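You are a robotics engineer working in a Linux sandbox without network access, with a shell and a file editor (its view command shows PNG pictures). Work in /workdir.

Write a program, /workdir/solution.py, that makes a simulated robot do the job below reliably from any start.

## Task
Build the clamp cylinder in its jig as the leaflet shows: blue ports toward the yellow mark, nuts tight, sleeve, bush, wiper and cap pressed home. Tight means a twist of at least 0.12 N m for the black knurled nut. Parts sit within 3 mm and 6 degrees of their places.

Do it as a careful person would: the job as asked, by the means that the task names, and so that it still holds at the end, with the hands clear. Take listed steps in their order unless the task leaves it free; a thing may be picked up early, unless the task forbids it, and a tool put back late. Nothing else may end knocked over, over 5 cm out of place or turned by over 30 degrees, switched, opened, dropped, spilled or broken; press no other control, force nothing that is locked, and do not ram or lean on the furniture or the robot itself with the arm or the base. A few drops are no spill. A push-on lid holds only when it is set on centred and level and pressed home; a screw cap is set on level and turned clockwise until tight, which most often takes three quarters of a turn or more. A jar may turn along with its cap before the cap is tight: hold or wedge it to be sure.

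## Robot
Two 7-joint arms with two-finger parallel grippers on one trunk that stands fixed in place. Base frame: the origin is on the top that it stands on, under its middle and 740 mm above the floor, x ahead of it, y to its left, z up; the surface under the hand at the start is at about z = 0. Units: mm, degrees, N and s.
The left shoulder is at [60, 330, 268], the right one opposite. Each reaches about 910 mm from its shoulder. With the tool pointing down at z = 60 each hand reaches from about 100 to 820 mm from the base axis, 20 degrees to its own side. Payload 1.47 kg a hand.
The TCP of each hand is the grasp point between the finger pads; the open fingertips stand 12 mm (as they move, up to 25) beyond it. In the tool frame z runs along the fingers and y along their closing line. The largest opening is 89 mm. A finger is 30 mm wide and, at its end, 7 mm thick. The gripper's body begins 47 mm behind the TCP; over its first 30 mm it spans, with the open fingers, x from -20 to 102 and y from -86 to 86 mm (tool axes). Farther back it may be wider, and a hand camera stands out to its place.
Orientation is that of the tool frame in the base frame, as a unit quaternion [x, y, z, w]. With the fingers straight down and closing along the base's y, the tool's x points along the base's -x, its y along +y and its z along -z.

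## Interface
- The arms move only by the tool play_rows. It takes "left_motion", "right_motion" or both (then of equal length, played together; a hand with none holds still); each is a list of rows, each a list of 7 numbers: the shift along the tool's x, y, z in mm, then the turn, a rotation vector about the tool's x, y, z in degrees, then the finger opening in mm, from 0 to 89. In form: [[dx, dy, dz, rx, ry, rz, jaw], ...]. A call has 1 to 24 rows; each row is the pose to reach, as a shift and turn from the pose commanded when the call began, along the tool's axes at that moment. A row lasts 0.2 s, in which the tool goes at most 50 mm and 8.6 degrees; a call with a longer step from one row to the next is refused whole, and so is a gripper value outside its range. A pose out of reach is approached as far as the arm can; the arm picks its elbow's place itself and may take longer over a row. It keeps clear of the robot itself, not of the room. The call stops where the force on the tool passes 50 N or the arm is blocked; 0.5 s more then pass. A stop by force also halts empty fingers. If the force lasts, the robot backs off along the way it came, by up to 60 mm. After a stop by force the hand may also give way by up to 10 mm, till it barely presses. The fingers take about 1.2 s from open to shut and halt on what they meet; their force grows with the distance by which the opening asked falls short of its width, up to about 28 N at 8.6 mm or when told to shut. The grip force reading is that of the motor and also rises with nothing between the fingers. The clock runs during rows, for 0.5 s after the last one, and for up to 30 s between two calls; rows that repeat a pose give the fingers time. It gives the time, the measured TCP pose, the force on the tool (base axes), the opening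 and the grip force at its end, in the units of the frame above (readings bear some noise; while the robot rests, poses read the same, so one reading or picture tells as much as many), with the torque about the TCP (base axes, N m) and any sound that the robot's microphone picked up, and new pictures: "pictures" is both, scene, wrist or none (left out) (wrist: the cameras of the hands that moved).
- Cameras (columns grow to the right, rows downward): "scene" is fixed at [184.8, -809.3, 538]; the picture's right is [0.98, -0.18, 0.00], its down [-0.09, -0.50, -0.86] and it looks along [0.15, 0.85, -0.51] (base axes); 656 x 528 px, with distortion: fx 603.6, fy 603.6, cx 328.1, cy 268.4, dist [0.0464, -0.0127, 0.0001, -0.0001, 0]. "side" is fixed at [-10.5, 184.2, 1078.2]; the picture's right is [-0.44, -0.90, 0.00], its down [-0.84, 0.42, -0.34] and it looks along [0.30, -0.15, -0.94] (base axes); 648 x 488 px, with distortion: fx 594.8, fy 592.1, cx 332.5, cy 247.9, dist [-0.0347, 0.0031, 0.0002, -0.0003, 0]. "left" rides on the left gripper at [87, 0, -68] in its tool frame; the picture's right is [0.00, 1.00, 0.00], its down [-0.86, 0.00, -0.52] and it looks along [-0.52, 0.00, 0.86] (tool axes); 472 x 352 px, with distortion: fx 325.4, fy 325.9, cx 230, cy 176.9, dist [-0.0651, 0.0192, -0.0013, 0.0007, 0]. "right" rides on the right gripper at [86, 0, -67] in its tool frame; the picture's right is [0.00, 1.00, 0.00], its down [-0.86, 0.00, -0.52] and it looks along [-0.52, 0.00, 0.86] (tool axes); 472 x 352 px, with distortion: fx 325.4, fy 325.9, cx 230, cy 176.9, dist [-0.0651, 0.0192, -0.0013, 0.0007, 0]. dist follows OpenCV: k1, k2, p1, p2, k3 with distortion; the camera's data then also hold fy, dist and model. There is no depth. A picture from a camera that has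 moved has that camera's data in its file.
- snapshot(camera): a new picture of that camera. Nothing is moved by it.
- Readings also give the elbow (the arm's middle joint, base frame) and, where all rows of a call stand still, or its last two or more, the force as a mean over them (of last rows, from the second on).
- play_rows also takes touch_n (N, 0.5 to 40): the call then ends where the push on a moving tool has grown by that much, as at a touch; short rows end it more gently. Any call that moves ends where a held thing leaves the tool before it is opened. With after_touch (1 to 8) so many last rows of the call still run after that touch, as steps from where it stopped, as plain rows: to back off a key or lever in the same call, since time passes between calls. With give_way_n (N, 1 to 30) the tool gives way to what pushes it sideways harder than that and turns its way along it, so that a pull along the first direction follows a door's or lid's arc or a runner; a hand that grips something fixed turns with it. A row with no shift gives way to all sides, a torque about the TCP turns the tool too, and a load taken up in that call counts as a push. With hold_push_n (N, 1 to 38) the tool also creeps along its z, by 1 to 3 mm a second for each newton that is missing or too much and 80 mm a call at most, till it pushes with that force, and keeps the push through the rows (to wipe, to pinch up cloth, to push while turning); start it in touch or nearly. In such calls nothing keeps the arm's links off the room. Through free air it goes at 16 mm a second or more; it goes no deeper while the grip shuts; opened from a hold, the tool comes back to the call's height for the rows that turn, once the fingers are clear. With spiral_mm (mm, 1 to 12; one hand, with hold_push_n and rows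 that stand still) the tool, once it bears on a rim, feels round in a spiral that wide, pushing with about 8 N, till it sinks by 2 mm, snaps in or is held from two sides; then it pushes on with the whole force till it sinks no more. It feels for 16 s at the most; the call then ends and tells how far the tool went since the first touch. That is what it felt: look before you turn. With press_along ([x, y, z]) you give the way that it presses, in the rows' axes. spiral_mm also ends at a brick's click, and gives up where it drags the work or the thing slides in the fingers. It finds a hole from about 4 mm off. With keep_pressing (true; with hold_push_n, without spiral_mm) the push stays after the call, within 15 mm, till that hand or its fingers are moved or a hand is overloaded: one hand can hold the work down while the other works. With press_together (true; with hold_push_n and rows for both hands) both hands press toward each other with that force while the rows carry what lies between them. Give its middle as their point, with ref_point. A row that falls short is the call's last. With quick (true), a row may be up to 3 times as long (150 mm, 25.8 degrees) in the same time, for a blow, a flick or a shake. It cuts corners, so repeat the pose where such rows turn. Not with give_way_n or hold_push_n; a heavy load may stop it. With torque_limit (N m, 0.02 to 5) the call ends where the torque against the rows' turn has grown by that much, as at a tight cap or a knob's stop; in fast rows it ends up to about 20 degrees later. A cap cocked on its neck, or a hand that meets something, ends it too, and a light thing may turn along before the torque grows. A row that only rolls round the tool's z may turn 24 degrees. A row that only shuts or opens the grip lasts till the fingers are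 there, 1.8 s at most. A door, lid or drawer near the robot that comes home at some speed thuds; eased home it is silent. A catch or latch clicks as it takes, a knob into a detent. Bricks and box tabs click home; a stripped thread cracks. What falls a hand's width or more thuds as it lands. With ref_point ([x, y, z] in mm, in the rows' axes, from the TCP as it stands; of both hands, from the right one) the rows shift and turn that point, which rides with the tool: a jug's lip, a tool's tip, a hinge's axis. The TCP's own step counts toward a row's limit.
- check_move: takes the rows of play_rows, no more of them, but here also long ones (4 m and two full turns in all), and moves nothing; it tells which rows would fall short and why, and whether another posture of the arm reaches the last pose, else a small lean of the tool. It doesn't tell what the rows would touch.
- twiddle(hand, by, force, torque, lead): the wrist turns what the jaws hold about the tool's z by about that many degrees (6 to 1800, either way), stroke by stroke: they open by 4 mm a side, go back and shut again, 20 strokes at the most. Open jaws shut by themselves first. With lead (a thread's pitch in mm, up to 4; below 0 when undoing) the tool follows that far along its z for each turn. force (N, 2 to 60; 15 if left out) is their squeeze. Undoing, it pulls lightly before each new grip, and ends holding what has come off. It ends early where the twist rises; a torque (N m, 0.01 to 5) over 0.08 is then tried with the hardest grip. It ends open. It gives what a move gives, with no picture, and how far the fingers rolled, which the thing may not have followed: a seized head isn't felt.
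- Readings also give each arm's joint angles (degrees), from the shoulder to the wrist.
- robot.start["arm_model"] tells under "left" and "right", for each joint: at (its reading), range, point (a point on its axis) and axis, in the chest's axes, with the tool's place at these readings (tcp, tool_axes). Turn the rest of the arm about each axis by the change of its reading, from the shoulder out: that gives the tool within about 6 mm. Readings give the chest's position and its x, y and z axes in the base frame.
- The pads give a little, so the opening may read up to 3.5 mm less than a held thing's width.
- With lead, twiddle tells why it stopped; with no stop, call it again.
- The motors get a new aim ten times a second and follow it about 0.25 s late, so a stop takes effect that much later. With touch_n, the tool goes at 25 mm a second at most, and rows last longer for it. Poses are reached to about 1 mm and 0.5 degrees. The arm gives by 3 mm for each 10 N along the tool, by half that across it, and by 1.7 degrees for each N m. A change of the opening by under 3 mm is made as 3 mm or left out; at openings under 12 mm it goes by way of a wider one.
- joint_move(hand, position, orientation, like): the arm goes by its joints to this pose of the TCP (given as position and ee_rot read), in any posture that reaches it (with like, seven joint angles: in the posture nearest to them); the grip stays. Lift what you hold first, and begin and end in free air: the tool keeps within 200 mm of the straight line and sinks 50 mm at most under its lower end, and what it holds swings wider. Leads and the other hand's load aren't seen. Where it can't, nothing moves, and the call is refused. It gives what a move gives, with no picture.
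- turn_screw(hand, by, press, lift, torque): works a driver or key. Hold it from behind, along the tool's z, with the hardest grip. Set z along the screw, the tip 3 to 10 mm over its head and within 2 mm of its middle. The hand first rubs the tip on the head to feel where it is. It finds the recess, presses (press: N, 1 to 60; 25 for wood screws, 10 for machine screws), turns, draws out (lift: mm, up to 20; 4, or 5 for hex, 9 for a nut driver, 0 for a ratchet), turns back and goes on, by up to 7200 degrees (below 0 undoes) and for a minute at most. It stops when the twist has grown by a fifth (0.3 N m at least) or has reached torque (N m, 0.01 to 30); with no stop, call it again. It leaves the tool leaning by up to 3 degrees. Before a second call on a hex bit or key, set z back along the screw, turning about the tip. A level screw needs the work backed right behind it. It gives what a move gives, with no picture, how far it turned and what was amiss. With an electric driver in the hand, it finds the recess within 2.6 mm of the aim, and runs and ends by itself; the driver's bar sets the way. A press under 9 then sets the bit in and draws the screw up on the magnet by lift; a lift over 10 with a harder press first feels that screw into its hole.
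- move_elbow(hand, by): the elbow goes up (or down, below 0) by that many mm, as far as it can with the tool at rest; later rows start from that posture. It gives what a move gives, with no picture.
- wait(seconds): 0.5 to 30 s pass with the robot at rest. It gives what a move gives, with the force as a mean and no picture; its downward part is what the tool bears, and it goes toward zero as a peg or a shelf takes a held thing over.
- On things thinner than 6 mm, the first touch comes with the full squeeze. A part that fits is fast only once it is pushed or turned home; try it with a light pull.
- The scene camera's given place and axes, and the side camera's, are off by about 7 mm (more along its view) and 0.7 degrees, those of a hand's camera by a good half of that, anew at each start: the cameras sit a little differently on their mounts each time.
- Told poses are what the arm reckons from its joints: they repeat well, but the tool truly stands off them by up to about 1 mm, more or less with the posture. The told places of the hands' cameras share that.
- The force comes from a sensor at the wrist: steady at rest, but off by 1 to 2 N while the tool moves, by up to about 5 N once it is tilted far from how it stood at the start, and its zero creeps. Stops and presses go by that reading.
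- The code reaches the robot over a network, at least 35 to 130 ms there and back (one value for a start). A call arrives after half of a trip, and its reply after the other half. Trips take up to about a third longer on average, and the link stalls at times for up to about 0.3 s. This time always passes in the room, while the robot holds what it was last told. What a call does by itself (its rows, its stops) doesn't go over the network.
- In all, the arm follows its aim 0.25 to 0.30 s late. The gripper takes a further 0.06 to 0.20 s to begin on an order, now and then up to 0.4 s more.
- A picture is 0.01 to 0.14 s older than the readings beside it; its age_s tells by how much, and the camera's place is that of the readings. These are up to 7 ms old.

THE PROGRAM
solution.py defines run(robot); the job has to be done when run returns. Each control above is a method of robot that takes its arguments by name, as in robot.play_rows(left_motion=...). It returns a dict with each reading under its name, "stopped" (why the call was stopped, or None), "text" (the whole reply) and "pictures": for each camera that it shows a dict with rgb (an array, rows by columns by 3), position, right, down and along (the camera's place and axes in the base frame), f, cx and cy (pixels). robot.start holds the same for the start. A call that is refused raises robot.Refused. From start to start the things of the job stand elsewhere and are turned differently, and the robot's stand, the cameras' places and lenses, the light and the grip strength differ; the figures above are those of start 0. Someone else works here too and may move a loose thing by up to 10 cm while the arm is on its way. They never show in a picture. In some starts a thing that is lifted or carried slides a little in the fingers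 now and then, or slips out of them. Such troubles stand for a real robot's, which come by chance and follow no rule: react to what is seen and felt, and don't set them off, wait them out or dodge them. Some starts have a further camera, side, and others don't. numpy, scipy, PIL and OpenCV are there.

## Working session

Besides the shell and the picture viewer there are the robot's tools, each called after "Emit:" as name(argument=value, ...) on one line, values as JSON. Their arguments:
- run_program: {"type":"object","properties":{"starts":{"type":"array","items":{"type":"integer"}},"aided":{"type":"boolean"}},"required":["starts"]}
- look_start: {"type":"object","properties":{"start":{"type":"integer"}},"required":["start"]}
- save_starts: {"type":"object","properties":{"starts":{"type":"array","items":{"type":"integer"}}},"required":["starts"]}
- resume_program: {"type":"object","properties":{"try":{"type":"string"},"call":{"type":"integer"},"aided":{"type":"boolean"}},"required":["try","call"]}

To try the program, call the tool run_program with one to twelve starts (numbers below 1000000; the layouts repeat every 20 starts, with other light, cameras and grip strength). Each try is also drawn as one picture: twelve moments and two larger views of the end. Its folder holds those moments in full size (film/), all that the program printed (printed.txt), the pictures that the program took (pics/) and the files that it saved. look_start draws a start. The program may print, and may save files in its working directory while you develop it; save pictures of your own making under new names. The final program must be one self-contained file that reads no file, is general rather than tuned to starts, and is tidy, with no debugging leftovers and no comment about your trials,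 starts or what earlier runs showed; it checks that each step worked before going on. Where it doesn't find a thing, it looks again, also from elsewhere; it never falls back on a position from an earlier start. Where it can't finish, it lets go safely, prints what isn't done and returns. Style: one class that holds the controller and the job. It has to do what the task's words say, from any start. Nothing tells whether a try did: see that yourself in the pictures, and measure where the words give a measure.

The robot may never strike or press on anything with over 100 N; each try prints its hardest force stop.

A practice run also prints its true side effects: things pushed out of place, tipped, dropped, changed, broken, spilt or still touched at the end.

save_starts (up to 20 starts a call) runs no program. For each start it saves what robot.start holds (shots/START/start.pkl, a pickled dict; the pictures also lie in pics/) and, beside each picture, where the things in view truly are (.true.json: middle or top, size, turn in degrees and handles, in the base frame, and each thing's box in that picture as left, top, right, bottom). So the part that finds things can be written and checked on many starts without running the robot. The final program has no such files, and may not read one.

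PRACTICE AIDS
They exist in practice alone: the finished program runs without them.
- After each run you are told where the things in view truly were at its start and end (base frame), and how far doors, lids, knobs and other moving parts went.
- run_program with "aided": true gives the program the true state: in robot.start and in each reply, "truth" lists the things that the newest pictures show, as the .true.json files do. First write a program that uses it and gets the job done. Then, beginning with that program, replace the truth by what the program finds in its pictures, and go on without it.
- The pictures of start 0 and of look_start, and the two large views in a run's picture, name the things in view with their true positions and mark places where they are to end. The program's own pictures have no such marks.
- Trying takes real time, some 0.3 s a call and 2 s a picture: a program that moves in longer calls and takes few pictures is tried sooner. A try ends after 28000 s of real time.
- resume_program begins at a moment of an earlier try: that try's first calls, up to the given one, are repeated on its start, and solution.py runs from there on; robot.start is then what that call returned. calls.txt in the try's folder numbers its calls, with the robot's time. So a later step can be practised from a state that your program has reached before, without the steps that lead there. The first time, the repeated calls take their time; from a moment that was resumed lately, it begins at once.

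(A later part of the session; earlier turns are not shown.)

```bash
cd /workdir && cat src/50_planning.py src/10_head.py
```

```text
# ---------------------------------------------------------------- planning grips
#
# The hand always comes down and goes up vertically, so only its lowest pose has to be clear.

ROOMY = 6.0  # more clearance than this is of no further use
TIGHT = 1.5  # the least clearance to work with
LEANS = (0, 15, -15, 30, -30, -40, 50)

# How each part is held: the height of the pads' middle on it, its width there,
# how far the fingertips may reach beyond, and the opening that is asked for.
GRIPS = {
    "end cover": (95, 68, 14, 58),
    "gasket": (2, 52, 7.5, 26),
    "piston rod": (97, 12, 12, 0),
    "blue seal": (3, 39, 5.5, 31),
    "white ring": (3, 39, 5.5, 30),
    "piston plate": (3, 38, 5.5, 29),
    "sleeve": (7, 20, 5, 11),
    "barrel": (51, 47, 5, 38),
    "rod cover": (19, 58, 6.5, 49),
    "nut": (10, 16, 6.5, 7),
    "bush": (18, 26, 4, 17),
    "wiper": (5, 23, 3.5, 14),
    "cap": (10, 16, 5, 7),
}
OTHER_GRIPS = {  # for parts that lie (0) or stand on their heads (-1)
    ("end cover", 0): (72, 49, 7, 40),
    ("piston rod", 0): (70, 12, 8, 0),
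    ("rod cover", -1): (14, 58, 6.5, 49),
    ("bush", -1): (14, 26, 4, 17),
    ("cap", -1): (5, 16, 4, 7),
    ("nut", -1): (5, 16, 4, 7),
}


def shell(xs, ys, zs, gap):
    """Points on the faces of a box."""
    steps = [np.linspace(low, high, math.ceil(abs(high - low) / gap) + 1) for low, high in (xs, ys, zs)]
    points = box(*steps)
    return points[np.any((points == points.min(0)) | (points == points.max(0)), axis=1)]


GRIPPER_BODY = np.vstack([shell((-24, 32), (-56, 56), (-75, -45), 9), shell((-36, 36), (-56, 56), (-150, -75), 12),
                          shell((-61, -36), (-40, 40), (-126, -79), 12), shell((36, 70), (-19, 19), (-120, -76), 9),
                          shell((70, 115), (-19, 19), (-115, -63), 9),
                          *(circle(50, z, 20) for z in range(-165, -290, -20))])


def gripper_points(opening):
    """Points on the outside of the hand, in the tool frame."""
    pad, tip = opening / 2, finger_reach(opening)
    knuckle = 55 + 34 * opening / OPEN
    finger = [shell((-15, 15), (pad, pad + 8.2), (tip - 24, tip), 5),
              shell((-15, 15), (pad + 1.8, pad + 8.2), (tip - 60, tip - 24), 6),
              shell((-9, 9), (pad + 8.2, pad + 14.3), (tip - 36, tip - 12), 6.2)]
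    for share in np.linspace(0, 1, 7):
        outer, level = pad + 16 + share * (knuckle - pad - 16), (tip - 36) * (1 - share) - 48 * share
        finger.append(box(np.linspace(-17, 17, 5), np.linspace(pad + 8, outer, 4), [level]))
    finger = np.vstack(finger + [shell((-17, 17), (50, knuckle), (-90, -48), 11)])
    return np.vstack([finger, finger * [1, -1, 1], GRIPPER_BODY])


def clearance(points, positions, frames, solids, most=ROOMY):
    """How far the points stay off the solids in each pose; a gap above a solid counts threefold."""
    result = np.full(len(positions), most, np.float32)
    cloud = points.astype(np.float32) @ frames.transpose(0, 2, 1).astype(np.float32)
    cloud = (cloud + positions[:, None].astype(np.float32)).reshape(-1, 3)
    owner = np.repeat(np.arange(len(positions)), len(points))
    near = distances(positions, solids).min(0) < np.linalg.norm(points, axis=1).max() + most
    for solid in sorted(np.array(solids)[near].tolist(), key=lambda solid: -solid[7]):
        low = cloud[:, 2] < solid[7] + most / 3
        if not low.all():
            cloud, owner = cloud[low], owner[low]
        gaps = np.maximum(distances(cloud, [solid])[:, 0], 3 * (cloud[:, 2] - solid[7]))
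        np.minimum.at(result, owner[gaps < most], gaps[gaps < most])
    return result


def crowding(gaps):
    """The cost of working with so little clearance."""
    return np.where(gaps < TIGHT, np.inf, ((ROOMY - gaps) / 3) ** 2)


def grip_for(part):
    return OTHER_GRIPS.get((part.name, lie_of(part.axes)), GRIPS[part.name])


def closing_lines(part, spare):
    """(camera yaw, width) of the ways to close on a part; with `spare`, also rough ones askew."""
    width, kind = grip_for(part)[1], PARTS[part.name]
    if is_askew(part):
        offsets = (0, 20, -20) if spare else (0,)
        return [(bearing(part.axes[:, 2]) + turn + offset, width) for turn in (0, 180) for offset in offsets]
    if not lie_of(part.axes):
        turns = range(0, 360, 10 if spare and kind.height < 25 else 180)
        return [(bearing(part.axes[:, 2]) + turn, round(np.abs(heading(turn)) @ [width, kind.height, 0]))
                for turn in turns]
    first = bearing(part.axes[:, 0]) + 45 * (part.name == "end cover")
    return [(first + turn, width) for turn in range(0, 360, kind.period or 15)]


def grip_point(part):
    """Where the pads' middle is to be; an end cover that lies is taken by its upper tie rods."""
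    point = part.position + part.axes[:, 2] * (grip_for(part)[0] - PARTS[part.name].height / 2)
    return point + UP * 22 * (part.name == "end cover" and not lie_of(part.axes))


def grasp_pose(part, grasp):
    """The tool's pose that takes the part, as it lies, with that grasp."""
    axes = tool_axes(grasp.yaw, grasp.lean)
    return grip_point(part) - axes @ [grasp.aside, 0, finger_reach(grasp.closed) - grasp.depth], axes


def list_grasps(part, floors, solids, spare=False):
    """All ways to take a part that keep the hand clear of the solids, the best first."""
    point, (_, usual, deepest, squeeze) = grip_point(part), grip_for(part)
    height = point[2] - ground_under(point, floors)
    flat = height < 5 and not is_askew(part)  # the fingertips have to go right down to the ground
    asides = (0, 6, -6, 10, -10) + (13, -13) * spare
    grasps = []
    for yaw, width in closing_lines(part, spare):
        closed = squeeze if part.name == "gasket" else width
        for lean, aside in itertools.product([0] if flat else LEANS, asides):
            rise, fall = math.sin(math.radians(lean)), math.cos(math.radians(lean))
            most = min(deepest, (height - 2 - 15 * abs(rise) - aside * rise) / fall)
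            cost = abs(lean) / 30 + (aside / 9) ** 2 + (width - usual) / 3
            grasps += [Record(yaw=yaw, lean=lean, aside=aside, depth=depth, width=width, closed=closed, flat=flat,
                              opening=width + 2 * gap, cost=cost + (deepest - depth) / deepest)
                       for depth in {most, min(most, 3.5)} if flat or depth >= 2.5 for gap in (6, 3)]
    for grasp in grasps:
        grasp.position, grasp.axes = grasp_pose(part, grasp)
    for opening, closed in {(grasp.opening, grasp.closed) for grasp in grasps}:
        group = [grasp for grasp in grasps if (grasp.opening, grasp.closed) == (opening, closed)]
        poses = np.array([g.position for g in group]), np.array([g.axes for g in group])
        gaps = np.minimum(clearance(gripper_points(opening), *poses, solids + solids_of(part)),
                          clearance(gripper_points(closed)[:-len(GRIPPER_BODY)], *poses, solids))
        for grasp, cost in zip(group, crowding(gaps)):
            grasp.cost += cost
    return sorted((grasp for grasp in grasps if np.isfinite(grasp.cost)), key=lambda grasp: grasp.cost)


def held_as(part, position, axes, width):
    """A part as the tool at that pose holds it: in the tool frame."""
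    return Record(name=part.name, position=axes.T @ (part.position - position), axes=axes.T @ part.axes,
                  width=width, either_end=part.either_end)


def frames_for(held, direction, yaws):
    """Tool frames that point the held part's axis upward (1), downward (-1) or level (0).

    The closing line stays level, across each of the yaws.
    """
    axis = held.axes[:, 2]
    if abs(axis[1]) > (0.2 if direction else 0.95):
        leans = [] if direction else [0, 15, -15]
    else:
        upright = math.degrees(math.atan2(axis[0], -axis[2]))
        leans = [wrap(upright + turn) for turn in {1: [0], -1: [180], 0: [90, -90]}[direction]]
    return [tool_axes(yaw, lean) for lean in leans if abs(lean) < 105 for yaw in yaws]


def next_lies(name, lie):
    """The lies in which to set a part down that lay so, the best first: each is a step nearer to its seat."""
    if PARTS[name].is_ring:
        return [1]
    if lie == 0:
        return [1, 0] if PARTS[name].radius > 20 else [0, 1]
    return [1, 0] if lie > 0 else [0, -1]


def squared(axes, held, seat):
    """The tool axes nearest to the given ones that hold the part square to its seat."""
    if PARTS[held.name].period:
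        return seat.axes @ held.axes.T
    return Rotation.align_vectors(UP, axes @ held.axes[:, 2])[0].as_matrix() @ axes


def list_releases(held, frames, middle, solids, drops):
    """Ways to let go of the held part over a place, each as low as the hand stays clear, the best first."""
    if not frames:
        return []
    frames = np.array(frames)
    positions = middle - frames @ held.position
    opening = (GRIPS["gasket"][1] if held.name == "gasket" else round(held.width) + 1) + 7
    points = np.vstack([gripper_points(opening), gripper_points(held.width)[:-len(GRIPPER_BODY)]])
    costs = np.array([crowding(clearance(points, positions + UP * drop, frames, solids)) + drop / 6 for drop in drops])
    costs += 1.5 * np.maximum(-frames[:, 2, 0] - 0.5, 0)  # the camera had better not hang low
    releases = [Record(position=position + UP * drops[k], axes=axes, drop=drops[k], cost=cost[k], opening=opening)
                for position, axes, cost, k in zip(positions, frames, costs.T, costs.argmin(0))]
    return sorted((release for release in releases if np.isfinite(release.cost)), key=lambda r: r.cost)


def list_pushes(part, path, solids):
    """Ways to push a part that far along the bench with the edge of the shut fingers."""
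    kind, ahead, fingers = PARTS[part.name], unit(path), gripper_points(0)
    hull = cylinder(kind.radius * (1.3 if kind.period else 1), -kind.height / 2, kind.height / 2, 12) @ part.axes.T
    shifts = np.linspace(0, 1, 8)[:, None] * path
    gaps = clearance(hull, part.position + shifts, np.array([np.eye(3)] * len(shifts)), solids[1:])
    if gaps.min() < min(gaps[0], 3) - 1:
        return []
    rolling = 0 if lie_of(part.axes) else 3 * np.linalg.norm(np.cross(ahead, part.axes[:, 2]))
    pushes = []
    for turn, lean in itertools.product((0, 180), LEANS):
        axes = tool_axes(bearing(path) + turn, lean)
        points = fingers @ axes.T
        height = 2.5 - points[:, 2].min()
        lead = (points[points[:, 2] + height < part.position[2] + hull[:, 2].max() + 2] @ ahead).max()
        position = at_height(part.position, height) + ahead * ((hull @ ahead).min() - lead - 5)
        gap = clearance(fingers, position + shifts, np.array([axes] * len(shifts)), solids).min()
        pushes.append(Record(position=position, axes=axes, path=path, cost=crowding(gap) + abs(lean) / 30 + rolling))
    return [push for push in pushes if np.isfinite(push.cost)]


HAND_CORNERS = np.vstack([box((-15, 15), (-50, 50), [20]), box((-20, 20), (-85, 85), (-40, -90)),
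                          box((-60, 115), (-20, 20), (-65, -120)), box((-36, 36), (-55, 55), [-150])])


def postures_for(arm, positions, frames, seeds=None):
    """Joint angles for each pose, their cost (inf where the robot is in its own way) and the joints' places."""
    angles, costs, joints = inverse_kinematics(arm, positions, frames, seeds)
    hand = HAND_CORNERS @ frames.transpose(0, 2, 1) + positions[:, None]
    wrist = np.concatenate([joints[:, 5:], joints[:, 6:] - 97 * frames[:, None, :, 2]], 1)
    columns = arm.point[0, :2], arm.point[0, :2] * [1, -1]
    for points, column, least in ((hand, columns[0], 72), (hand, columns[1], 135), (wrist, columns[1], 205)):
        spare = np.linalg.norm(points[..., :2] - column, axis=2).min(1) - least
        costs = np.where(spare < 0, np.inf, costs + np.maximum(30 - spare, 0) / 15)
    stretch = np.linalg.norm(joints[:, 5] - joints[:, 1], axis=1)
    return angles, costs + np.maximum(stretch - 580, 0) / 40 + np.maximum(-30 - angles[:, 5], 0) / 15, joints


def reach_costs(arm, stations, solids):
    """How hard it is for an arm to work at each station and a little above it, and its postures there."""
    positions, frames = np.array([s.position for s in stations]), np.array([s.axes for s in stations])
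    angles, costs, joints = postures_for(arm, positions, frames)
    costs = np.maximum(costs, postures_for(arm, positions + UP * 70, frames, angles)[1])
    links = np.concatenate([joints[:, 3:-1] + share * np.diff(joints[:, 3:], axis=1) for share in (0, 0.3, 0.6)], 1)
    gaps = np.maximum(distances(links, solids), links[..., 2:] - np.array(solids)[:, 7]).min((1, 2))
    return np.where(gaps < 62, np.inf, costs), angles


# ---------------------------------------------------------------- the leaflet's steps

def make_step(name, foot, entry, fall=0, least_fall=0, slack=4.5, pressed=False):
    """A part's foot comes to rest at `foot` and first meets the work at `entry`.

    It may slide down the last `fall` mm by itself, where the hand can't follow,
    and counts as gone in where the hand stops less than `slack` above its goal.
    """
    drops = tuple(range(least_fall, fall + 1, 2))
    return Record(name=name, foot=foot, entry=entry, drops=drops, slack=slack, pressed=pressed)


TIE_ROD_TOP, ROD_TOP = 127, 154
NUT_CAUGHT = 128.0  # the middle of a nut that rests on the start of its thread
STEPS = [
    make_step("end cover", 10, 22),
    make_step("gasket", 30, TIE_ROD_TOP, 50),
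    make_step("piston rod", 27, TIE_ROD_TOP, slack=8),
    make_step("blue seal", 44, ROD_TOP, 56),
    make_step("white ring", 50, ROD_TOP, 56),
    make_step("piston plate", 56, ROD_TOP, 56),
    make_step("sleeve", 62.5, ROD_TOP, 56, pressed=True),
    make_step("barrel", 34, ROD_TOP, 16),
    make_step("gasket", 90, ROD_TOP, 16),
    make_step("rod cover", 85, ROD_TOP),
    *[make_step("nut", 112, TIE_ROD_TOP, 2, least_fall=2, slack=8)] * 4,
    make_step("bush", 100, ROD_TOP, 30, pressed=True),
    make_step("wiper", 123, ROD_TOP, 16, pressed=True),
    make_step("cap", 141, ROD_TOP, 4, slack=6, pressed=True),
]

# Where to try next when a part is held up: toward the camera, and along the closing line.
FEELS = ((1.3, 0), (-1.3, 0), (0, 1.2), (0, -1.2), (2.6, 0), (-2.6, 0), (1.4, 1.4), (-1.4, -1.4), (1.4, -1.4),
         (-1.4, 1.4), (0, 2.4), (0, -2.4), (3.8, 0), (-3.8, 0))


"""Builds the clamp cylinder in its jig, in the order of the leaflet.

Lengths are in mm, angles in degrees, forces in N, all in the robot's base frame.
"""
import itertools
import math
from types import SimpleNamespace

import cv2
import numpy as np
from scipy import ndimage
from scipy.optimize import least_squares
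from scipy.spatial.transform import Rotation

HANDS = ("left", "right")
UP = np.array([0.0, 0.0, 1.0])
FLIP = np.diag([1.0, -1.0, -1.0])  # turns a part end over end
OPEN = 89.0
WOOD = np.array([165.0, 125.0, 80.0])  # pictures are balanced so that the bench has this colour
CAMERA_PLACE = np.array([87.0, 0.0, -68.0])  # in the tool frame
CAMERA_AIM = np.array([-0.46, 0.0, 0.888])  # a line of sight that passes clear of the fingers

# Contrasts: weights on red, green and blue that rise from outside a shape to inside it.
DARKER, GREYER, PALER = (-0.33, -0.33, -0.33), (-0.485, 0.0, 1.0), (-1.3, 0.0, 1.3)

JIG_TOP = 10.0
TRAY_TOP = 18.0


class Record(SimpleNamespace):
    """Named values, compared by identity."""

    __eq__, __ne__, __hash__ = object.__eq__, object.__ne__, object.__hash__
```

```bash
cd /workdir && cat tmp/full.py tmp/off.py tmp/vw.py tmp/ev.sh tmp/lg.sh tmp/ed.py devaid.py; ls runs | tail -30
```

```text
def run(robot):
    b=Dev(Counter(robot))
    guarded(b,b.run)
    s=robot.snapshot(camera='scene')
from vw import *
import re
class FakeRobot:
    class Refused(Exception): pass
    start={}
def cps(run): return [(m.group(1),int(m.group(2))) for m in re.finditer(r'^CP (.*) call (\d+)',open(f'/workdir/runs/{run}/log.txt').read(),re.M)]
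def load(run,call=None):
    call=call or cps(run)[-1][1]
    b=CylinderBuilder.__new__(CylinderBuilder); vars(b).update(undump(f'/workdir/runs/{run}/cp_{call}.pkl')); b.views=undump(f'/workdir/runs/{run}/views.pkl'); b.robot=FakeRobot(); return b
def topmap(b,c,half=120,sc=3,z=10):
    vs=best_views(b.views,at_height(c,z),2)
    ims=[]
    for v in vs:
        im=rect(v,at_height(c,z),(0,-1,0),(1,0,0),half,sc,0)
        A,B=np.meshgrid(np.arange(-half,half,1/sc),np.arange(half,-half,-1/sc)); P=np.array([c[0]+B,c[1]-A]).transpose(1,2,0)
        for s in b.obstacles()[1:]:
            if distances(np.array(c),[s])[0]<1.5*half:
                m=(distances(P,[s])[...,0]<0).astype(np.uint8); cs,_=cv2.findContours(m,cv2.RETR_LIST,cv2.CHAIN_APPROX_NONE); cv2.drawContours(im,cs,-1,(0,255,0),1)
        ims.append(im)
    return ims
from dv import *
def V(run,k): return undump(f'/workdir/runs/{run}/v/{k:03d}.pkl')
def allv(run,tag):
    import re
    out=[]
    for f in sorted(glob.glob(f'/workdir/runs/{run}/v/*.pkl')):
        d=undump(f)
        if re.search(tag,d['view'].tag): out.append(d)
    return out
def gam(v,g=0.75): return (255*(np.clip(v.image,0,255)/255)**g)[::-1,::-1].astype(np.uint8).copy()
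def lab(im,t): im=np.ascontiguousarray(im); cv2.putText(im,t,(3,12),0,0.45,(0,255,255),1); return im
if __name__=='__main__':
    run=sys.argv[1]; ks=[int(a) for a in sys.argv[2:]]
    save([lab(gam(V(run,k)['view']),str(k)) for k in ks],min(len(ks),3 if len(ks)!=4 else 2))
#!/bin/bash
# unusual events of runs
for d in "$@"; do echo "== $d"; awk '/^CP /{step=$2" "$3} /LOST|FAILED|pick -> False|put_aside\(|nudge\(|search\(|free_up\(|measure False|insert -> None|sits -> False|-> None$|Traceback|lose_sight/{ sub(/^ +/,""); print "["step"] "substr($0,1,130)}' /workdir/runs/$d/log.txt | grep -v "^\[ \] search"; done
#!/bin/bash
# compact log: tmp/lg.sh RUN [from-pattern-line] 
grep -v -E "^CP|measure_held|let_go\(|orient\(|choose_grasp\(|fetch ->|fetch\(|changed by as much|lower\(|push_down" /workdir/runs/$1/log.txt | sed -E 's/ cpu0\.[0-9]//; s/z\[-?0\.0, -?0\.0, 1\.0\]//g; s/ T \[[^]]*\]//; s/^ +//; s/ +/ /g' | cut -c1-170
def sub(path,*pairs):
    p='/workdir/src/'+path; s=open(p).read()
    for a,b in zip(pairs[::2],pairs[1::2]):
        assert s.count(a)==1,(s.count(a),a[:80])
        s=s.replace(a,b)
    open(p,'w').write(s)
def block(path,start,end,new):
    """replace from start marker up to (not incl.) end marker"""
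    p='/workdir/src/'+path; s=open(p).read()
    assert s.count(start)==1,(s.count(start),start)
    i=s.index(start); j=len(s) if end is None else s.index(end,i+len(start))
    open(p,'w').write(s[:i]+new+s[j:])
import pickle, time, sys, traceback, os
np.set_printoptions(precision=1,suppress=True,linewidth=200)
class _P(pickle.Pickler):
    def reducer_override(self,o):
        if isinstance(o,SimpleNamespace):
            d=dict(vars(o))
            if 'image' in d:
                d['scale']=max(1,d['image'].max()/255); d['image']=cv2.imencode('.png',(d['image']/d['scale']).round().astype(np.uint8),[cv2.IMWRITE_PNG_COMPRESSION,1])[1]; d.pop('blocked',None)
            return (SimpleNamespace,(),d)
        return NotImplemented
def dump(name,obj):
    with open(name+'.pkl','wb') as f: _P(f).dump(obj)
def undump(path):
    made=[]
    def mk():
        made.append(Record()); return made[-1]
    class U(pickle.Unpickler):
        def find_class(self,m,n): return mk if n=='SimpleNamespace' else super().find_class(m,n)
    o=U(open(path,'rb')).load()
    for v in made:
        if hasattr(v,'image'):
            v.image=v.image.astype(np.float32) if v.image.ndim==3 else cv2.imdecode(v.image,1).astype(np.float32)*np.float32(v.scale)
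            if not hasattr(v,'blocked'): v.blocked=finger_mask(v)
    return o
def L(*a):
    with open('log.txt','a') as f: print(*a,file=f)
def show(b,h,tag=''):
    l=b.state; p,R=b.pose(h)
    L('   ',tag,'t',l['time'],p,'e',(p-b.aim[h][0]).round(1),'F',l[h+'_force'],'T',l[h+'_ft_torque'],'w',l[h+'_grip_width'],(l['stopped'] or '')[:60])
class Counter:
    """counts robot calls"""
    def __init__(s,r,n=0): s._r=r; s.n=n; s.start=r.start; s.Refused=r.Refused
    def __getattr__(s,k):
        f=getattr(s._r,k)
        def g(**a):
            s.n+=1
            try: return f(**a)
            except s.Refused as e:
                L('      REFUSED',k,str(e)[:110]); raise
        return g
TNAME={'end cover':'end cover','piston rod':'piston rod','black gasket':'gasket','blue piston seal':'blue seal','white guide ring':'white ring','dark piston plate':'piston plate','cylinder barrel':'barrel','rod cover':'rod cover','brass cushion sleeve':'sleeve','bronze rod bush':'bush','green wiper ring':'wiper','red thread cap':'cap','black knurled nut':'nut'}
def brief(a):
    if isinstance(a,SimpleNamespace):
        if hasattr(a,'image'): return f'view{getattr(a,"k","")}'
        if hasattr(a,'lean'): return f'grasp({getattr(a,"hand","")} yaw{a.yaw:.0f} lean{a.lean} aside{a.aside} d{a.depth:.1f} o{a.opening} c{a.cost:.1f})'
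        if hasattr(a,'name') and hasattr(a,'position'): return f'{a.name}@{a.position} z{a.axes[:,2].round(2).tolist()}'
        if hasattr(a,'name'): return a.name
        return '{'+' '.join(f'{k}={brief(v)}' for k,v in vars(a).items() if k not in('axes','posture','seat','views'))+'}'
    if callable(a): return 'fn'
    if isinstance(a,(list,tuple)): return '['+','.join(map(brief,a[:4]))+']'
    if isinstance(a,(float,np.floating)): return f'{a:.2f}'
    if isinstance(a,np.ndarray) and a.size>7: return 'arr'
    return str(a)
QUIET={'call','pose','force','opening','play','move','shift','grip','posture','carried','high_over','rise','view_of','look','on_jig','arm_bases','things','obstacles','missing','seat','ways_to_seat','ways_aside','in_reach','arm_model','joint_move','swing','still_held','build','roll','doubt','go_over','grasp_to_move','shielded','run','free_seats','seen_by','see_held','lost_part','seat_below','spot_costs','ways_to_drag'}
LAST={}
def _spy(name,f):
    def g(*a,**k):
        r=f(*a,**k); LAST[name]=(a,r); return r
    return g
refit=_spy('refit',refit); shows_in_place=_spy('shows',shows_in_place)
class Dev(CylinderBuilder):
    stack=[]; nview=0; keep=True; cpu=0
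    def call(s,control,**k):
        try: r=super().call(control,**k)
        except Lost:
            L('      LOST',s.state['time'],control,s.state['stopped'],s.held.name,s.pose(s.held.hand)[0],s.opening(s.held.hand),s.state.get('heard')); raise
        if r.get('heard'): L('      HEARD',r['time'],r.get('heard'))
        if r.get('stopped') and 'as much as was asked' not in r['stopped'] : L('      STOPPED',r['time'],control,r['stopped'][:100])
        return r
    def look(s,camera):
        r=s.robot.snapshot(camera=camera); v=s.view_of(r['pictures'][camera],camera)
        v.truth=r.get('truth'); v.tag='/'.join(s.stack); v.time=s.state['time']; v.k=Dev.nview; Dev.nview+=1
        v.step=len(s.built); s.last_view=v
        if s.keep and 'survey' not in s.stack:
            os.makedirs('v',exist_ok=True)
            dump(f'v/{v.k:03d}',dict(view=v,held=s.held,loose=[Record(**{**vars(p),'views':[]}) for p in s.loose],built=s.built,jig=s.jig,jig_by=s.jig_by,floors=s.furniture.floors))
            T=''
            if v.truth and s.jig:
                T=' '.join(f"{TNAME.get(t['name'],t['name'])[:7]}{(np.array(t['centre'])-s.jig.middle).round(1).tolist()}t{t['tilt']:.0f}" for t in v.truth if apart(t['centre'],s.jig.middle)<45 and (t['centre'][2]>100 or s.built and TNAME.get(t['name'])==s.built[-1].name))
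            L('  '*len(s.stack)+f'look {v.k} {camera}',T)
        return v
    def cp(s,name):
        d={k:v for k,v in vars(s).items() if k not in('robot','views','last_view')}
        d['state']={k:v for k,v in d['state'].items() if k!='pictures'}
        dump(f'cp_{s.robot.n}',d); L('CP',name,'call',s.robot.n,'t',s.state['time'])
        if not os.path.exists('views.pkl'): dump('views',s.views)
    def clear_jig(s):
        s.cp('clear'); return super().clear_jig()
    def install(s,step):
        s.cp(step.name); return super().install(step)
def _wrap(name):
    f=getattr(Dev,name)
    def g(s,*a,**k):
        quiet='survey' in s.stack or name in('come_down','park','feel','measure','follow_slide','sight','let_go','lower','look_at','push_down')
        ind='  '*len(s.stack)
        if not quiet: L(f'{ind}{name}({", ".join(map(brief,a))}) t{s.state["time"]:.0f}')
        if name=='follow_slide': s.nom=s.held.position.copy(),s.held.axes.copy()
        s.stack.append(name); c=time.process_time()
        try: r=f(s,*a,**k)
        finally: s.stack.pop()
        if name=='feel': show(s,a[0],ind+f'feel->{r} to {a[1]}')
        elif name=='measure':
            T=[t for t in (a[1].truth or []) if TNAME.get(t['name'])==a[0].name]; e=min([a[0].position-t['centre'] for t in T]+[np.full(3,99.)],key=np.linalg.norm)
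            L(ind+'measure',r,brief(a[0]),f'm{LAST["refit"][1].match:.2f} n{LAST["refit"][1].seen} err',e)
        elif name=='sight':
            T=[t for t in s.last_view.truth or [] if TNAME.get(t['name'])==a[1].name]; t=min(T,key=lambda t:np.linalg.norm(t['centre']-a[1].position),default=None)
            L(ind+'SIGHT',a[1].name,'v',s.last_view.k,' | '.join(f'm{F.match:.2f} t{F.tilt:.0f} {F.position-a[1].position}' for F in [LAST['shows'][0][1]]+[r]*(r is not None and r is not LAST['shows'][0][1])),'true',t and (t['centre']-a[1].position),t and t['tilt'],'->',r and (r.amiss,round(r.tilt)))
        elif name=='follow_slide':
            h=s.held; L(ind+'SLIDE',h.name,'w',h.width,s.opening(h.hand),(h.position-s.nom[0]),Rotation.from_matrix(h.axes@s.nom[1].T).as_rotvec(degrees=True))
        elif name=='come_down' and not r: L(ind+'come_down FAILED',a[0],a[1])
        elif not quiet and (r is not None): L(f'{ind}{name} -> {brief(r)} cpu{time.process_time()-c:.1f}')
        return r
    setattr(Dev,name,g)
for _n,_f in list(vars(CylinderBuilder).items()):
    if callable(_f) and not _n.startswith('_') and _n not in QUIET: _wrap(_n)
def restore(robot,folder,call,cls=None):
    cls=cls or Dev
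    b=cls.__new__(cls); vars(b).update(undump(f'/workdir/runs/{folder}/cp_{call}.pkl')); b.views=undump(f'/workdir/runs/{folder}/views.pkl')
    b.robot=Counter(robot,call); b.state.update(robot.start); return b
def guarded(b,f):
    try: f(); print('DONE t',b.state['time'])
    except Exception as e:
        L(traceback.format_exc()); print('FAIL t',b.state['time'],len(b.built),repr(e)[:200],traceback.format_exc().splitlines()[-3:-1] if not isinstance(e,Unfinished) else '')
def resume(robot,cls=None):
    """restores the checkpoint that fits robot.start"""
    import glob,re
    t=robot.start['time']
    for f in sorted(glob.glob('/workdir/runs/*/log.txt'))[::-1]:
        for m in re.finditer(r'^CP (.*) call (\d+) t ([\d.]+)',open(f).read(),re.M):
            if abs(float(m.group(3))-t)<6:
                folder=f.split('/')[-2]
                if not os.path.exists(f'/workdir/runs/{folder}/cp_{m.group(2)}.pkl'): continue
                s=undump(f'/workdir/runs/{folder}/cp_{m.group(2)}.pkl')['state']
                if all(np.linalg.norm(np.array(s[h+'_position'])-robot.start[h+'_position'])<4 for h in HANDS):
                    print('resumed',folder,m.group(1),m.group(2)); return restore(robot,folder,int(m.group(2)),cls)
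    raise RuntimeError('no checkpoint')
def tail(n=60,w=170):
    import re
    print('\n'.join(re.sub(r' T \[[^]]*\]','',re.sub(' +',' ',l))[:w] for l in open('log.txt').read().splitlines()[-n:]))
049_start13
049_start2
049_start5
050_start2
051_start5
052_start5
053_start40
053_start41
053_start43
053_start44
053_start46
053_start47
054_start43
055_start41
056_start44
056_start48
056_start49
056_start52
056_start54
056_start58
056_start59
057_start58
058_start50
058_start51
058_start55
058_start56
058_start57
058_start60
058_start73
058_start78
```

```bash
cd /workdir && tmp/lg.sh 058_start56 | sed -n 1,140p | cut -c1-190 | grep -v "feel->" | sed -n 20,90p; cd tmp && python3 vw.py 058_start56 23 24 25
```

```text
pick -> True
insert(end cover) t72
look 19 left end cov[0.1, 0.7, 103.0]t0
SLIDE end cover w 67.7 67.7 [0. 0. 0.] [0. 0. 0.]
insert -> end cover@[ 399.9 -100.7 68.5] 
sits(end cover, end cover@[ 399.9 -100.7 68.5] ) t87
look 20 left end cov[0.1, 0.7, 69.0]t0
SIGHT end cover v 20 m0.63 t0 [-0. -0.8 -0.8] true [0.1 0.7 0.5] 0 -> (False, 0)
sits -> True
install(gasket) t95
orient -> True
choose_grasp -> grasp(left yaw195 lean0 aside0 d7.5 o64 c0.1) cpu2.9
pick(gasket@[428.4 198.2 27.6] , grasp(left yaw195 lean0 aside0 d7.5 o64 c0.1)) t95
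look 21 left end cov[0.1, 0.7, 69.0]t0
measure True gasket@[428.3 197.6 28.2] m0.95 n105 err [ 0.3 -0.4 0.2]
look 22 left end cov[0.1, 0.7, 69.0]t0
measure True gasket@[428.1 197.9 27.7] m0.96 n133 err [ 0.1 -0.1 -0.3]
pick -> True
insert(gasket) t111
SLIDE gasket w 28.1 28.1 [0. 0. 0.] [0. 0. 0.]
insert -> gasket@[ 399.9 -100.7 32. ] 
sits(gasket, gasket@[ 399.9 -100.7 32. ] ) t126
look 23 left gasket[4.1, 0.7, 37.0]t12
SIGHT gasket v 23 m0.45 t10 [ 2.4 -3.8 4.5] true [4.1 0.7 5. ] 12 -> None
look_for(gasket@[ 399.9 -100.7 32. ] ) t131
search([ 399.9 -100.7 32. ], fn) t131
look 24 left gasket[4.1, 0.7, 37.0]t12
add_parts([view24], [ 139.9 -360.7], [659.9 159.3]) t135
look 25 left gasket[4.1, 0.7, 37.0]t12
add_parts([view24,view25], [ 139.9 -360.7], [659.9 159.3]) t138
look 26 left gasket[4.1, 0.7, 37.0]t12
add_parts([view24,view25,view26], [ 79.9 -360.5], [599.9 159.5]) t139
look 27 left gasket[4.1, 0.7, 37.0]t12
add_parts([view24,view25,view26,view27], [ 269.9 -361. ], [789.9 159. ]) t141
look 28 left gasket[4.1, 0.7, 37.0]t12
add_parts([view25,view26,view27,view28], [ 79.4 -560.5], [599.4 -40.5]) t143
look 29 left gasket[4.1, 0.7, 37.0]t12
add_parts([view26,view27,view28,view29], [ 80.4 -160.5], [600.4 359.5]) t146
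look 30 left gasket[4.1, 0.7, 37.0]t12
add_parts([view27,view28,view29,view30], [ 269.4 -561. ], [789.4 -41. ]) t148
look 31 left gasket[4.1, 0.7, 37.0]t12
add_parts([view28,view29,view30,view31], [ 270.4 -161. ], [790.4 359. ]) t151
look_closer(gasket@[485. 302.2 37.8] z[-0.5, -0.59, 0.63]) t151
look 32 left gasket[4.1, 0.7, 37.0]t12
look_closer -> view32
measure True gasket@[481.7 303. 26.5] z[-0.31, -0.18, 0.93] m0.07 n68 err [84.7 27. -1.5]
sits -> False cpu4.2
orient -> True
choose_grasp -> grasp(left yaw195 lean0 aside0 d7.5 o64 c0.1) cpu2.0
pick(gasket@[397.6 276.8 28.1] , grasp(left yaw195 lean0 aside0 d7.5 o64 c0.1)) t155
look 33 left end cov[0.1, 0.7, 69.0]t0
measure True gasket@[397.5 276.4 27.6] m0.95 n105 err [ 0.5 0.4 -0.4]
look 34 left end cov[0.1, 0.7, 69.0]t0
measure True gasket@[397.3 276.3 27.8] m0.96 n133 err [ 0.3 0.3 -0.2]
pick -> True
insert(gasket) t170
SLIDE gasket w 27.5 27.5 [0. 0. 0.] [0. 0. 0.]
insert -> gasket@[ 399.9 -100.7 32. ] 
sits(gasket, gasket@[ 399.9 -100.7 32. ] ) t184
look 35 left gasket[2.1, 0.7, 41.0]t11 gasket[4.1, 0.7, 37.0]t11
SIGHT gasket v 35 m0.57 t7 [2.7 2.8 5.6] true [4.1 0.7 5. ] 11 -> (False, 7)
nudge(gasket@[402.6 -97.8 37.6] z[0.11, 0.0, 0.99], gasket@[ 399.9 -100.7 32. ] ) t189
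station([[[ 457.2 -100.8 48.3],arr,0,0.01],[[ 457.2 -100.8 48.3],arr,0,0.01],[[400.1 -43.4 48.3],arr,0,12.45],[[400.1 -43.4 48.3],arr,0,12.45]]) t189
station -> {position=[ 457. -100.8 48.3] opening=0 cost=0.51 hand=right}
look 36 right gasket[-0.9, 0.7, 40.0]t9 gasket[1.1, 0.7, 36.0]t9
SIGHT gasket v 36 m0.50 t10 [2. 1.8 5. ] true [1.1 0.7 4. ] 9 -> (False, 10)
nudge(gasket@[401.9 -98.8 37. ] z[0.15, -0.07, 0.99], gasket@[ 399.9 -100.7 32. ] ) t222
station([[[ 457.2 -100.8 48.3],arr,0,1.06],[[ 457.2 -100.8 48.3],arr,0,1.06],[[400.1 -43.4 48.3],arr,0,21.44],[[400.1 -43.4 48.3],arr,0,21.44]]) t222
station -> {position=[ 457. -100.8 48.3] opening=0 cost=1.07 hand=right}
look 37 right gasket[-0.9, 0.7, 40.0]t8 gasket[0.1, 0.7, 36.0]t8
SIGHT gasket v 37 m0.50 t14 [1.9 0.4 6.5] true [0.1 0.7 4. ] 8 -> (False, 14)
```

```bash
cd /workdir && grep -h "SIGHT gasket" runs/05[3-8]*/log.txt | sed -E 's/^ +//' | cut -c1-150
```

```text
SIGHT gasket v 28 m0.27 t1 [-0.5 -0.6  0.5] | m0.73 t10 [ 0.  -2.3  4. ] true [ 0.1 -1.7  4. ] 10 -> (False, 10)
SIGHT gasket v 29 m0.34 t1 [-0.1  0.1  0.2] | m0.33 t7 [-1.  -2.   4.3] true [0.1 0.3 0. ] 0 -> (False, 1)
SIGHT gasket v 71 m0.61 t0 [-1.6 -0.2 -0.2] | m0.47 t8 [-1.9  1.9  2. ] true [-0.9  0.3  0. ] 0 -> (False, 0)
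SIGHT gasket v 32 m0.36 t2 [0.3 0.6 0.2] | m0.67 t10 [-2.9 -1.2  3.6] true [-1.4 -0.8  4. ] 10 -> (False, 10)
SIGHT gasket v 33 m0.35 t0 [-0.4  0.3  0.4] | m0.42 t7 [-0.8 -3.4  5.3] true [-0.4  1.2  0. ] 0 -> (False, 0)
SIGHT gasket v 59 m0.49 t1 [0.3 0.6 0.5] | m0.49 t5 [ 1.5 -2.8  4.7] true [0.6 1.2 0. ] 0 -> (False, 1)
SIGHT gasket v 22 m0.30 t0 [ 1.1 -1.3 -1.2] | m0.57 t10 [2.  2.5 4.9] true [0.7 2.6 5. ] 11 -> (False, 10)
SIGHT gasket v 23 m0.37 t0 [-0.9  0.1  0.3] | m0.40 t9 [-2.1 -2.7  5.3] true [-1.3  0.6  0. ] 0 -> (False, 0)
SIGHT gasket v 53 m0.56 t0 [-0.5 -0.2  0.1] | m0.39 t8 [-1.8 -2.6  2.2] true [-0.3  0.6  0. ] 0 -> (False, 0)
SIGHT gasket v 25 m0.23 t1 [ 1.1 -1.7 -0.8] | m0.78 t11 [-0.2 -2.8  4.9] true [-0.5 -3.1  5. ] 11 -> (False, 11)
SIGHT gasket v 26 m0.33 t0 [-0.2  0.4  0.2] | m0.37 t8 [ 1.  -3.   5.4] true [-0.5 -0.1  0. ] 0 -> (False, 0)
SIGHT gasket v 50 m0.57 t1 [-0.1  0.7 -0.2] | m0.36 t9 [2.4 1.8 4.9] true [0.5 0.9 0. ] 0 -> (False, 1)
SIGHT gasket v 25 m0.32 t0 [-0.2  0.3  0.3] | m0.49 t10 [0.1 3.1 4.2] true [0.  2.3 5. ] 11 -> (False, 10)
SIGHT gasket v 26 m0.50 t0 [-0.4 -0.1  0.2] | m0.36 t8 [-2.9  2.4  4.2] true [ 0.  -0.7  0. ] 0 -> (False, 0)
SIGHT gasket v 57 m0.57 t0 [-0.2  0.6  0. ] | m0.40 t8 [2.9 0.8 5. ] true [0.  1.3 0. ] 0 -> (False, 0)
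SIGHT gasket v 2 m0.56 t0 [-2.5  0.4  0.3] | m0.41 t6 [-1.6 -3.   4.9] true [-2.4  1.2  0. ] 0 -> (0, 0)
SIGHT gasket v 25 m0.37 t1 [-0.6 -0.1  0. ] | m0.37 t6 [-0.6 -3.3  4.3] true [-0.   0.2  0. ] 0 -> (0, 1)
SIGHT gasket v 60 m0.52 t1 [-0.8 -0.1 -0.3] | m0.40 t7 [-1.1 -3.1  4.6] true [-1.   0.2  0. ] 0 -> (0, 1)
SIGHT gasket v 25 m0.28 t1 [-0.4 -0.2 -0.3] | m0.52 t11 [ 0.  -2.7  4.5] true [-1.3 -4.6  5. ] 12 -> (0, 11)
SIGHT gasket v 26 m0.36 t0 [0.4 0.5 0.2] | m0.39 t7 [-1.1 -3.1  4.8] true [-1.3 -0.6  0. ] 0 -> (0, 0)
SIGHT gasket v 55 m0.55 t1 [ 0.8  0.3 -0.7] | m0.37 t7 [3.2 1.7 3.8] true [-0.3 -0.6  0. ] 0 -> (0, 1)
SIGHT gasket v 25 m0.42 t1 [-0.7 -0.2 -0.1] | m0.42 t4 [ 1.9 -3.1  2.9] true [ 0.2 -0.3  0. ] 0 -> (0, 1)
SIGHT gasket v 49 m0.55 t1 [ 0.4  0.3 -0. ] | m0.41 t6 [3.6 1.  4.5] true [ 0.2 -0.3  0. ] 0 -> (0, 1)
SIGHT gasket v 27 m0.53 t1 [-0.1  0.3 -0.3] | m0.42 t9 [ 3.2 -0.2  4.6] true [0.8 0.1 0. ] 0 -> (0, 1)
SIGHT gasket v 55 m0.53 t1 [-0.7  0.3 -0.2] | m0.38 t7 [2.6 1.  4.7] true [-1.2  0.1  0. ] 0 -> (0, 1)
SIGHT gasket v 30 m0.37 t1 [ 0.4 -0.4  0.2] | m0.41 t6 [ 0.7 -2.9  4. ] true [-0.6  1.   0. ] 0 -> (0, 1)
SIGHT gasket v 56 m0.56 t1 [ 0.4 -0.  -0.5] | m0.38 t6 [2.8 0.7 3.5] true [0.4 1.  0. ] 0 -> (0, 1)
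SIGHT gasket v 25 m0.28 t1 [-0.7  0.2  0.4] | m0.43 t9 [1.7 2.8 4. ] true [-0.3  3.8  5. ] 11 -> (0, 9)
SIGHT gasket v 26 m0.49 t0 [ 0.5  0.4 -0.3] | m0.41 t9 [1.4 2.9 5.4] true [ 0.7 -0.2  0. ] 0 -> (0, 0)
SIGHT gasket v 50 m0.55 t1 [ 0.9  0.  -0. ] | m0.40 t5 [-1.1  2.8  3.8] true [ 0.7 -0.2  0. ] 0 -> (0, 1)
SIGHT gasket v 24 m0.29 t1 [ 0.1 -1.5 -0.3] | m0.65 t7 [ 0.  -0.4  4. ] true [-0.5  0.5  4. ] 8 -> (0, 7)
SIGHT gasket v 25 m0.40 t1 [-1.   0.6  0.4] | m0.39 t7 [-0.6 -2.8  5. ] true [-0.5  1.5  0. ] 0 -> (0, 1)
SIGHT gasket v 56 m0.56 t1 [-0.6 -0.1 -0.1] | m0.39 t7 [ 1.9 -0.6  4.3] true [0.5 0.5 0. ] 0 -> (0, 1)
SIGHT gasket v 24 m0.62 t11 [-0.4 -4.2  6.4] true [ 0.7 -2.9  5. ] 12 -> (False, 11)
SIGHT gasket v 25 m0.56 t9 [ 0.3 -1.4  5.4] true [ 1.7 -0.9  4. ] 9 -> (False, 9)
SIGHT gasket v 26 m0.50 t0 [0.2 1.4 0.7] true [0.7 1.1 0. ] 0 -> (False, 0)
SIGHT gasket v 51 m0.63 t0 [-0.8 -1.   0.8] true [0.7 0.1 0. ] 0 -> (False, 0)
SIGHT gasket v 22 m0.69 t9 [0.2 2.1 4.2] true [-0.2  1.4  4. ] 9 -> (False, 9)
SIGHT gasket v 23 m0.64 t1 [-0.6  0.4  0.3] true [-0.2 -0.6  0. ] 0 -> (False, 1)
SIGHT gasket v 48 m0.57 t1 [ 0.6 -1.4  0. ] true [ 0.8 -0.6  0. ] 0 -> (False, 1)
SIGHT gasket v 22 m0.48 t10 [-2.6  2.4  4.8] true [-0.4  2.9  5. ] 11 -> (False, 10)
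SIGHT gasket v 23 m0.49 t1 [-0.2 -0.4  0.5] true [-0.4 -0.1  0. ] 0 -> (False, 1)
SIGHT gasket v 47 m0.54 t0 [-0.4 -0.4  0.1] true [-0.4 -0.1  0. ] 0 -> (False, 0)
SIGHT gasket v 23 m0.45 t10 [ 2.4 -3.8  4.5] true [4.1 0.7 5. ] 12 -> None
SIGHT gasket v 35 m0.57 t7 [2.7 2.8 5.6] true [4.1 0.7 5. ] 11 -> (False, 7)
SIGHT gasket v 36 m0.50 t10 [2.  1.8 5. ] true [1.1 0.7 4. ] 9 -> (False, 10)
SIGHT gasket v 37 m0.50 t14 [1.9 0.4 6.5] true [0.1 0.7 4. ] 8 -> (False, 14)
SIGHT gasket v 38 m0.36 t1 [-0.8 -0.5  0.6] true [-0.9 -0.3  0. ] 0 -> (False, 1)
SIGHT gasket v 22 m0.82 t11 [-1.2  3.4  3.9] true [0.9 2.9 5. ] 11 -> (False, 11)
SIGHT gasket v 23 m0.51 t10 [-1.3  3.3  4.4] true [0.9 0.9 4. ] 9 -> (False, 10)
SIGHT gasket v 24 m0.60 t7 [0.6 1.8 4. ] true [0.9 0.9 4. ] 8 -> (False, 7)
SIGHT gasket v 25 m0.60 t7 [0.6 1.9 4.3] true [0.9 0.9 4. ] 8 -> (False, 7)
SIGHT gasket v 26 m0.55 t10 [2.3 2.7 3.7] true [ 0.9 -0.1  4. ] 8 -> (False, 10)
SIGHT gasket v 50 m0.55 t1 [ 0.3 -1.  -0.4] true [ 0.9 -1.1  0. ] 0 -> (False, 1)
SIGHT gasket v 22 m0.63 t1 [-0.2 -0.4  0.3] true [-0.4 -0.6  0. ] 0 -> (False, 1)
SIGHT gasket v 46 m0.55 t1 [ 0.2 -0.1 -0.1] true [-0.4 -0.6  0. ] 0 -> (False, 1)
SIGHT gasket v 31 m0.41 t9 [ 2.5 -3.3  4.7] true [3.8 0.5 5. ] 12 -> (False, 9)
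SIGHT gasket v 32 m0.61 t1 [-1.   0.1  1.1] true [-0.2  0.5  0. ] 0 -> (False, 1)
SIGHT gasket v 60 m0.56 t1 [-0.6 -0.1  0.3] true [-0.2  0.5  0. ] 0 -> (False, 1)
SIGHT gasket v 24 m0.41 t7 [0.8 2.8 3.4] true [0.9 0.9 4. ] 8 -> (False, 7)
SIGHT gasket v 25 m0.56 t0 [-0.1 -0.3 -0.2] true [ 0.9 -0.1  0. ] 0 -> (False, 0)
SIGHT gasket v 50 m0.56 t1 [-1.1 -0.2 -0.2] true [-0.1 -0.1  0. ] 0 -> (False, 1)
```

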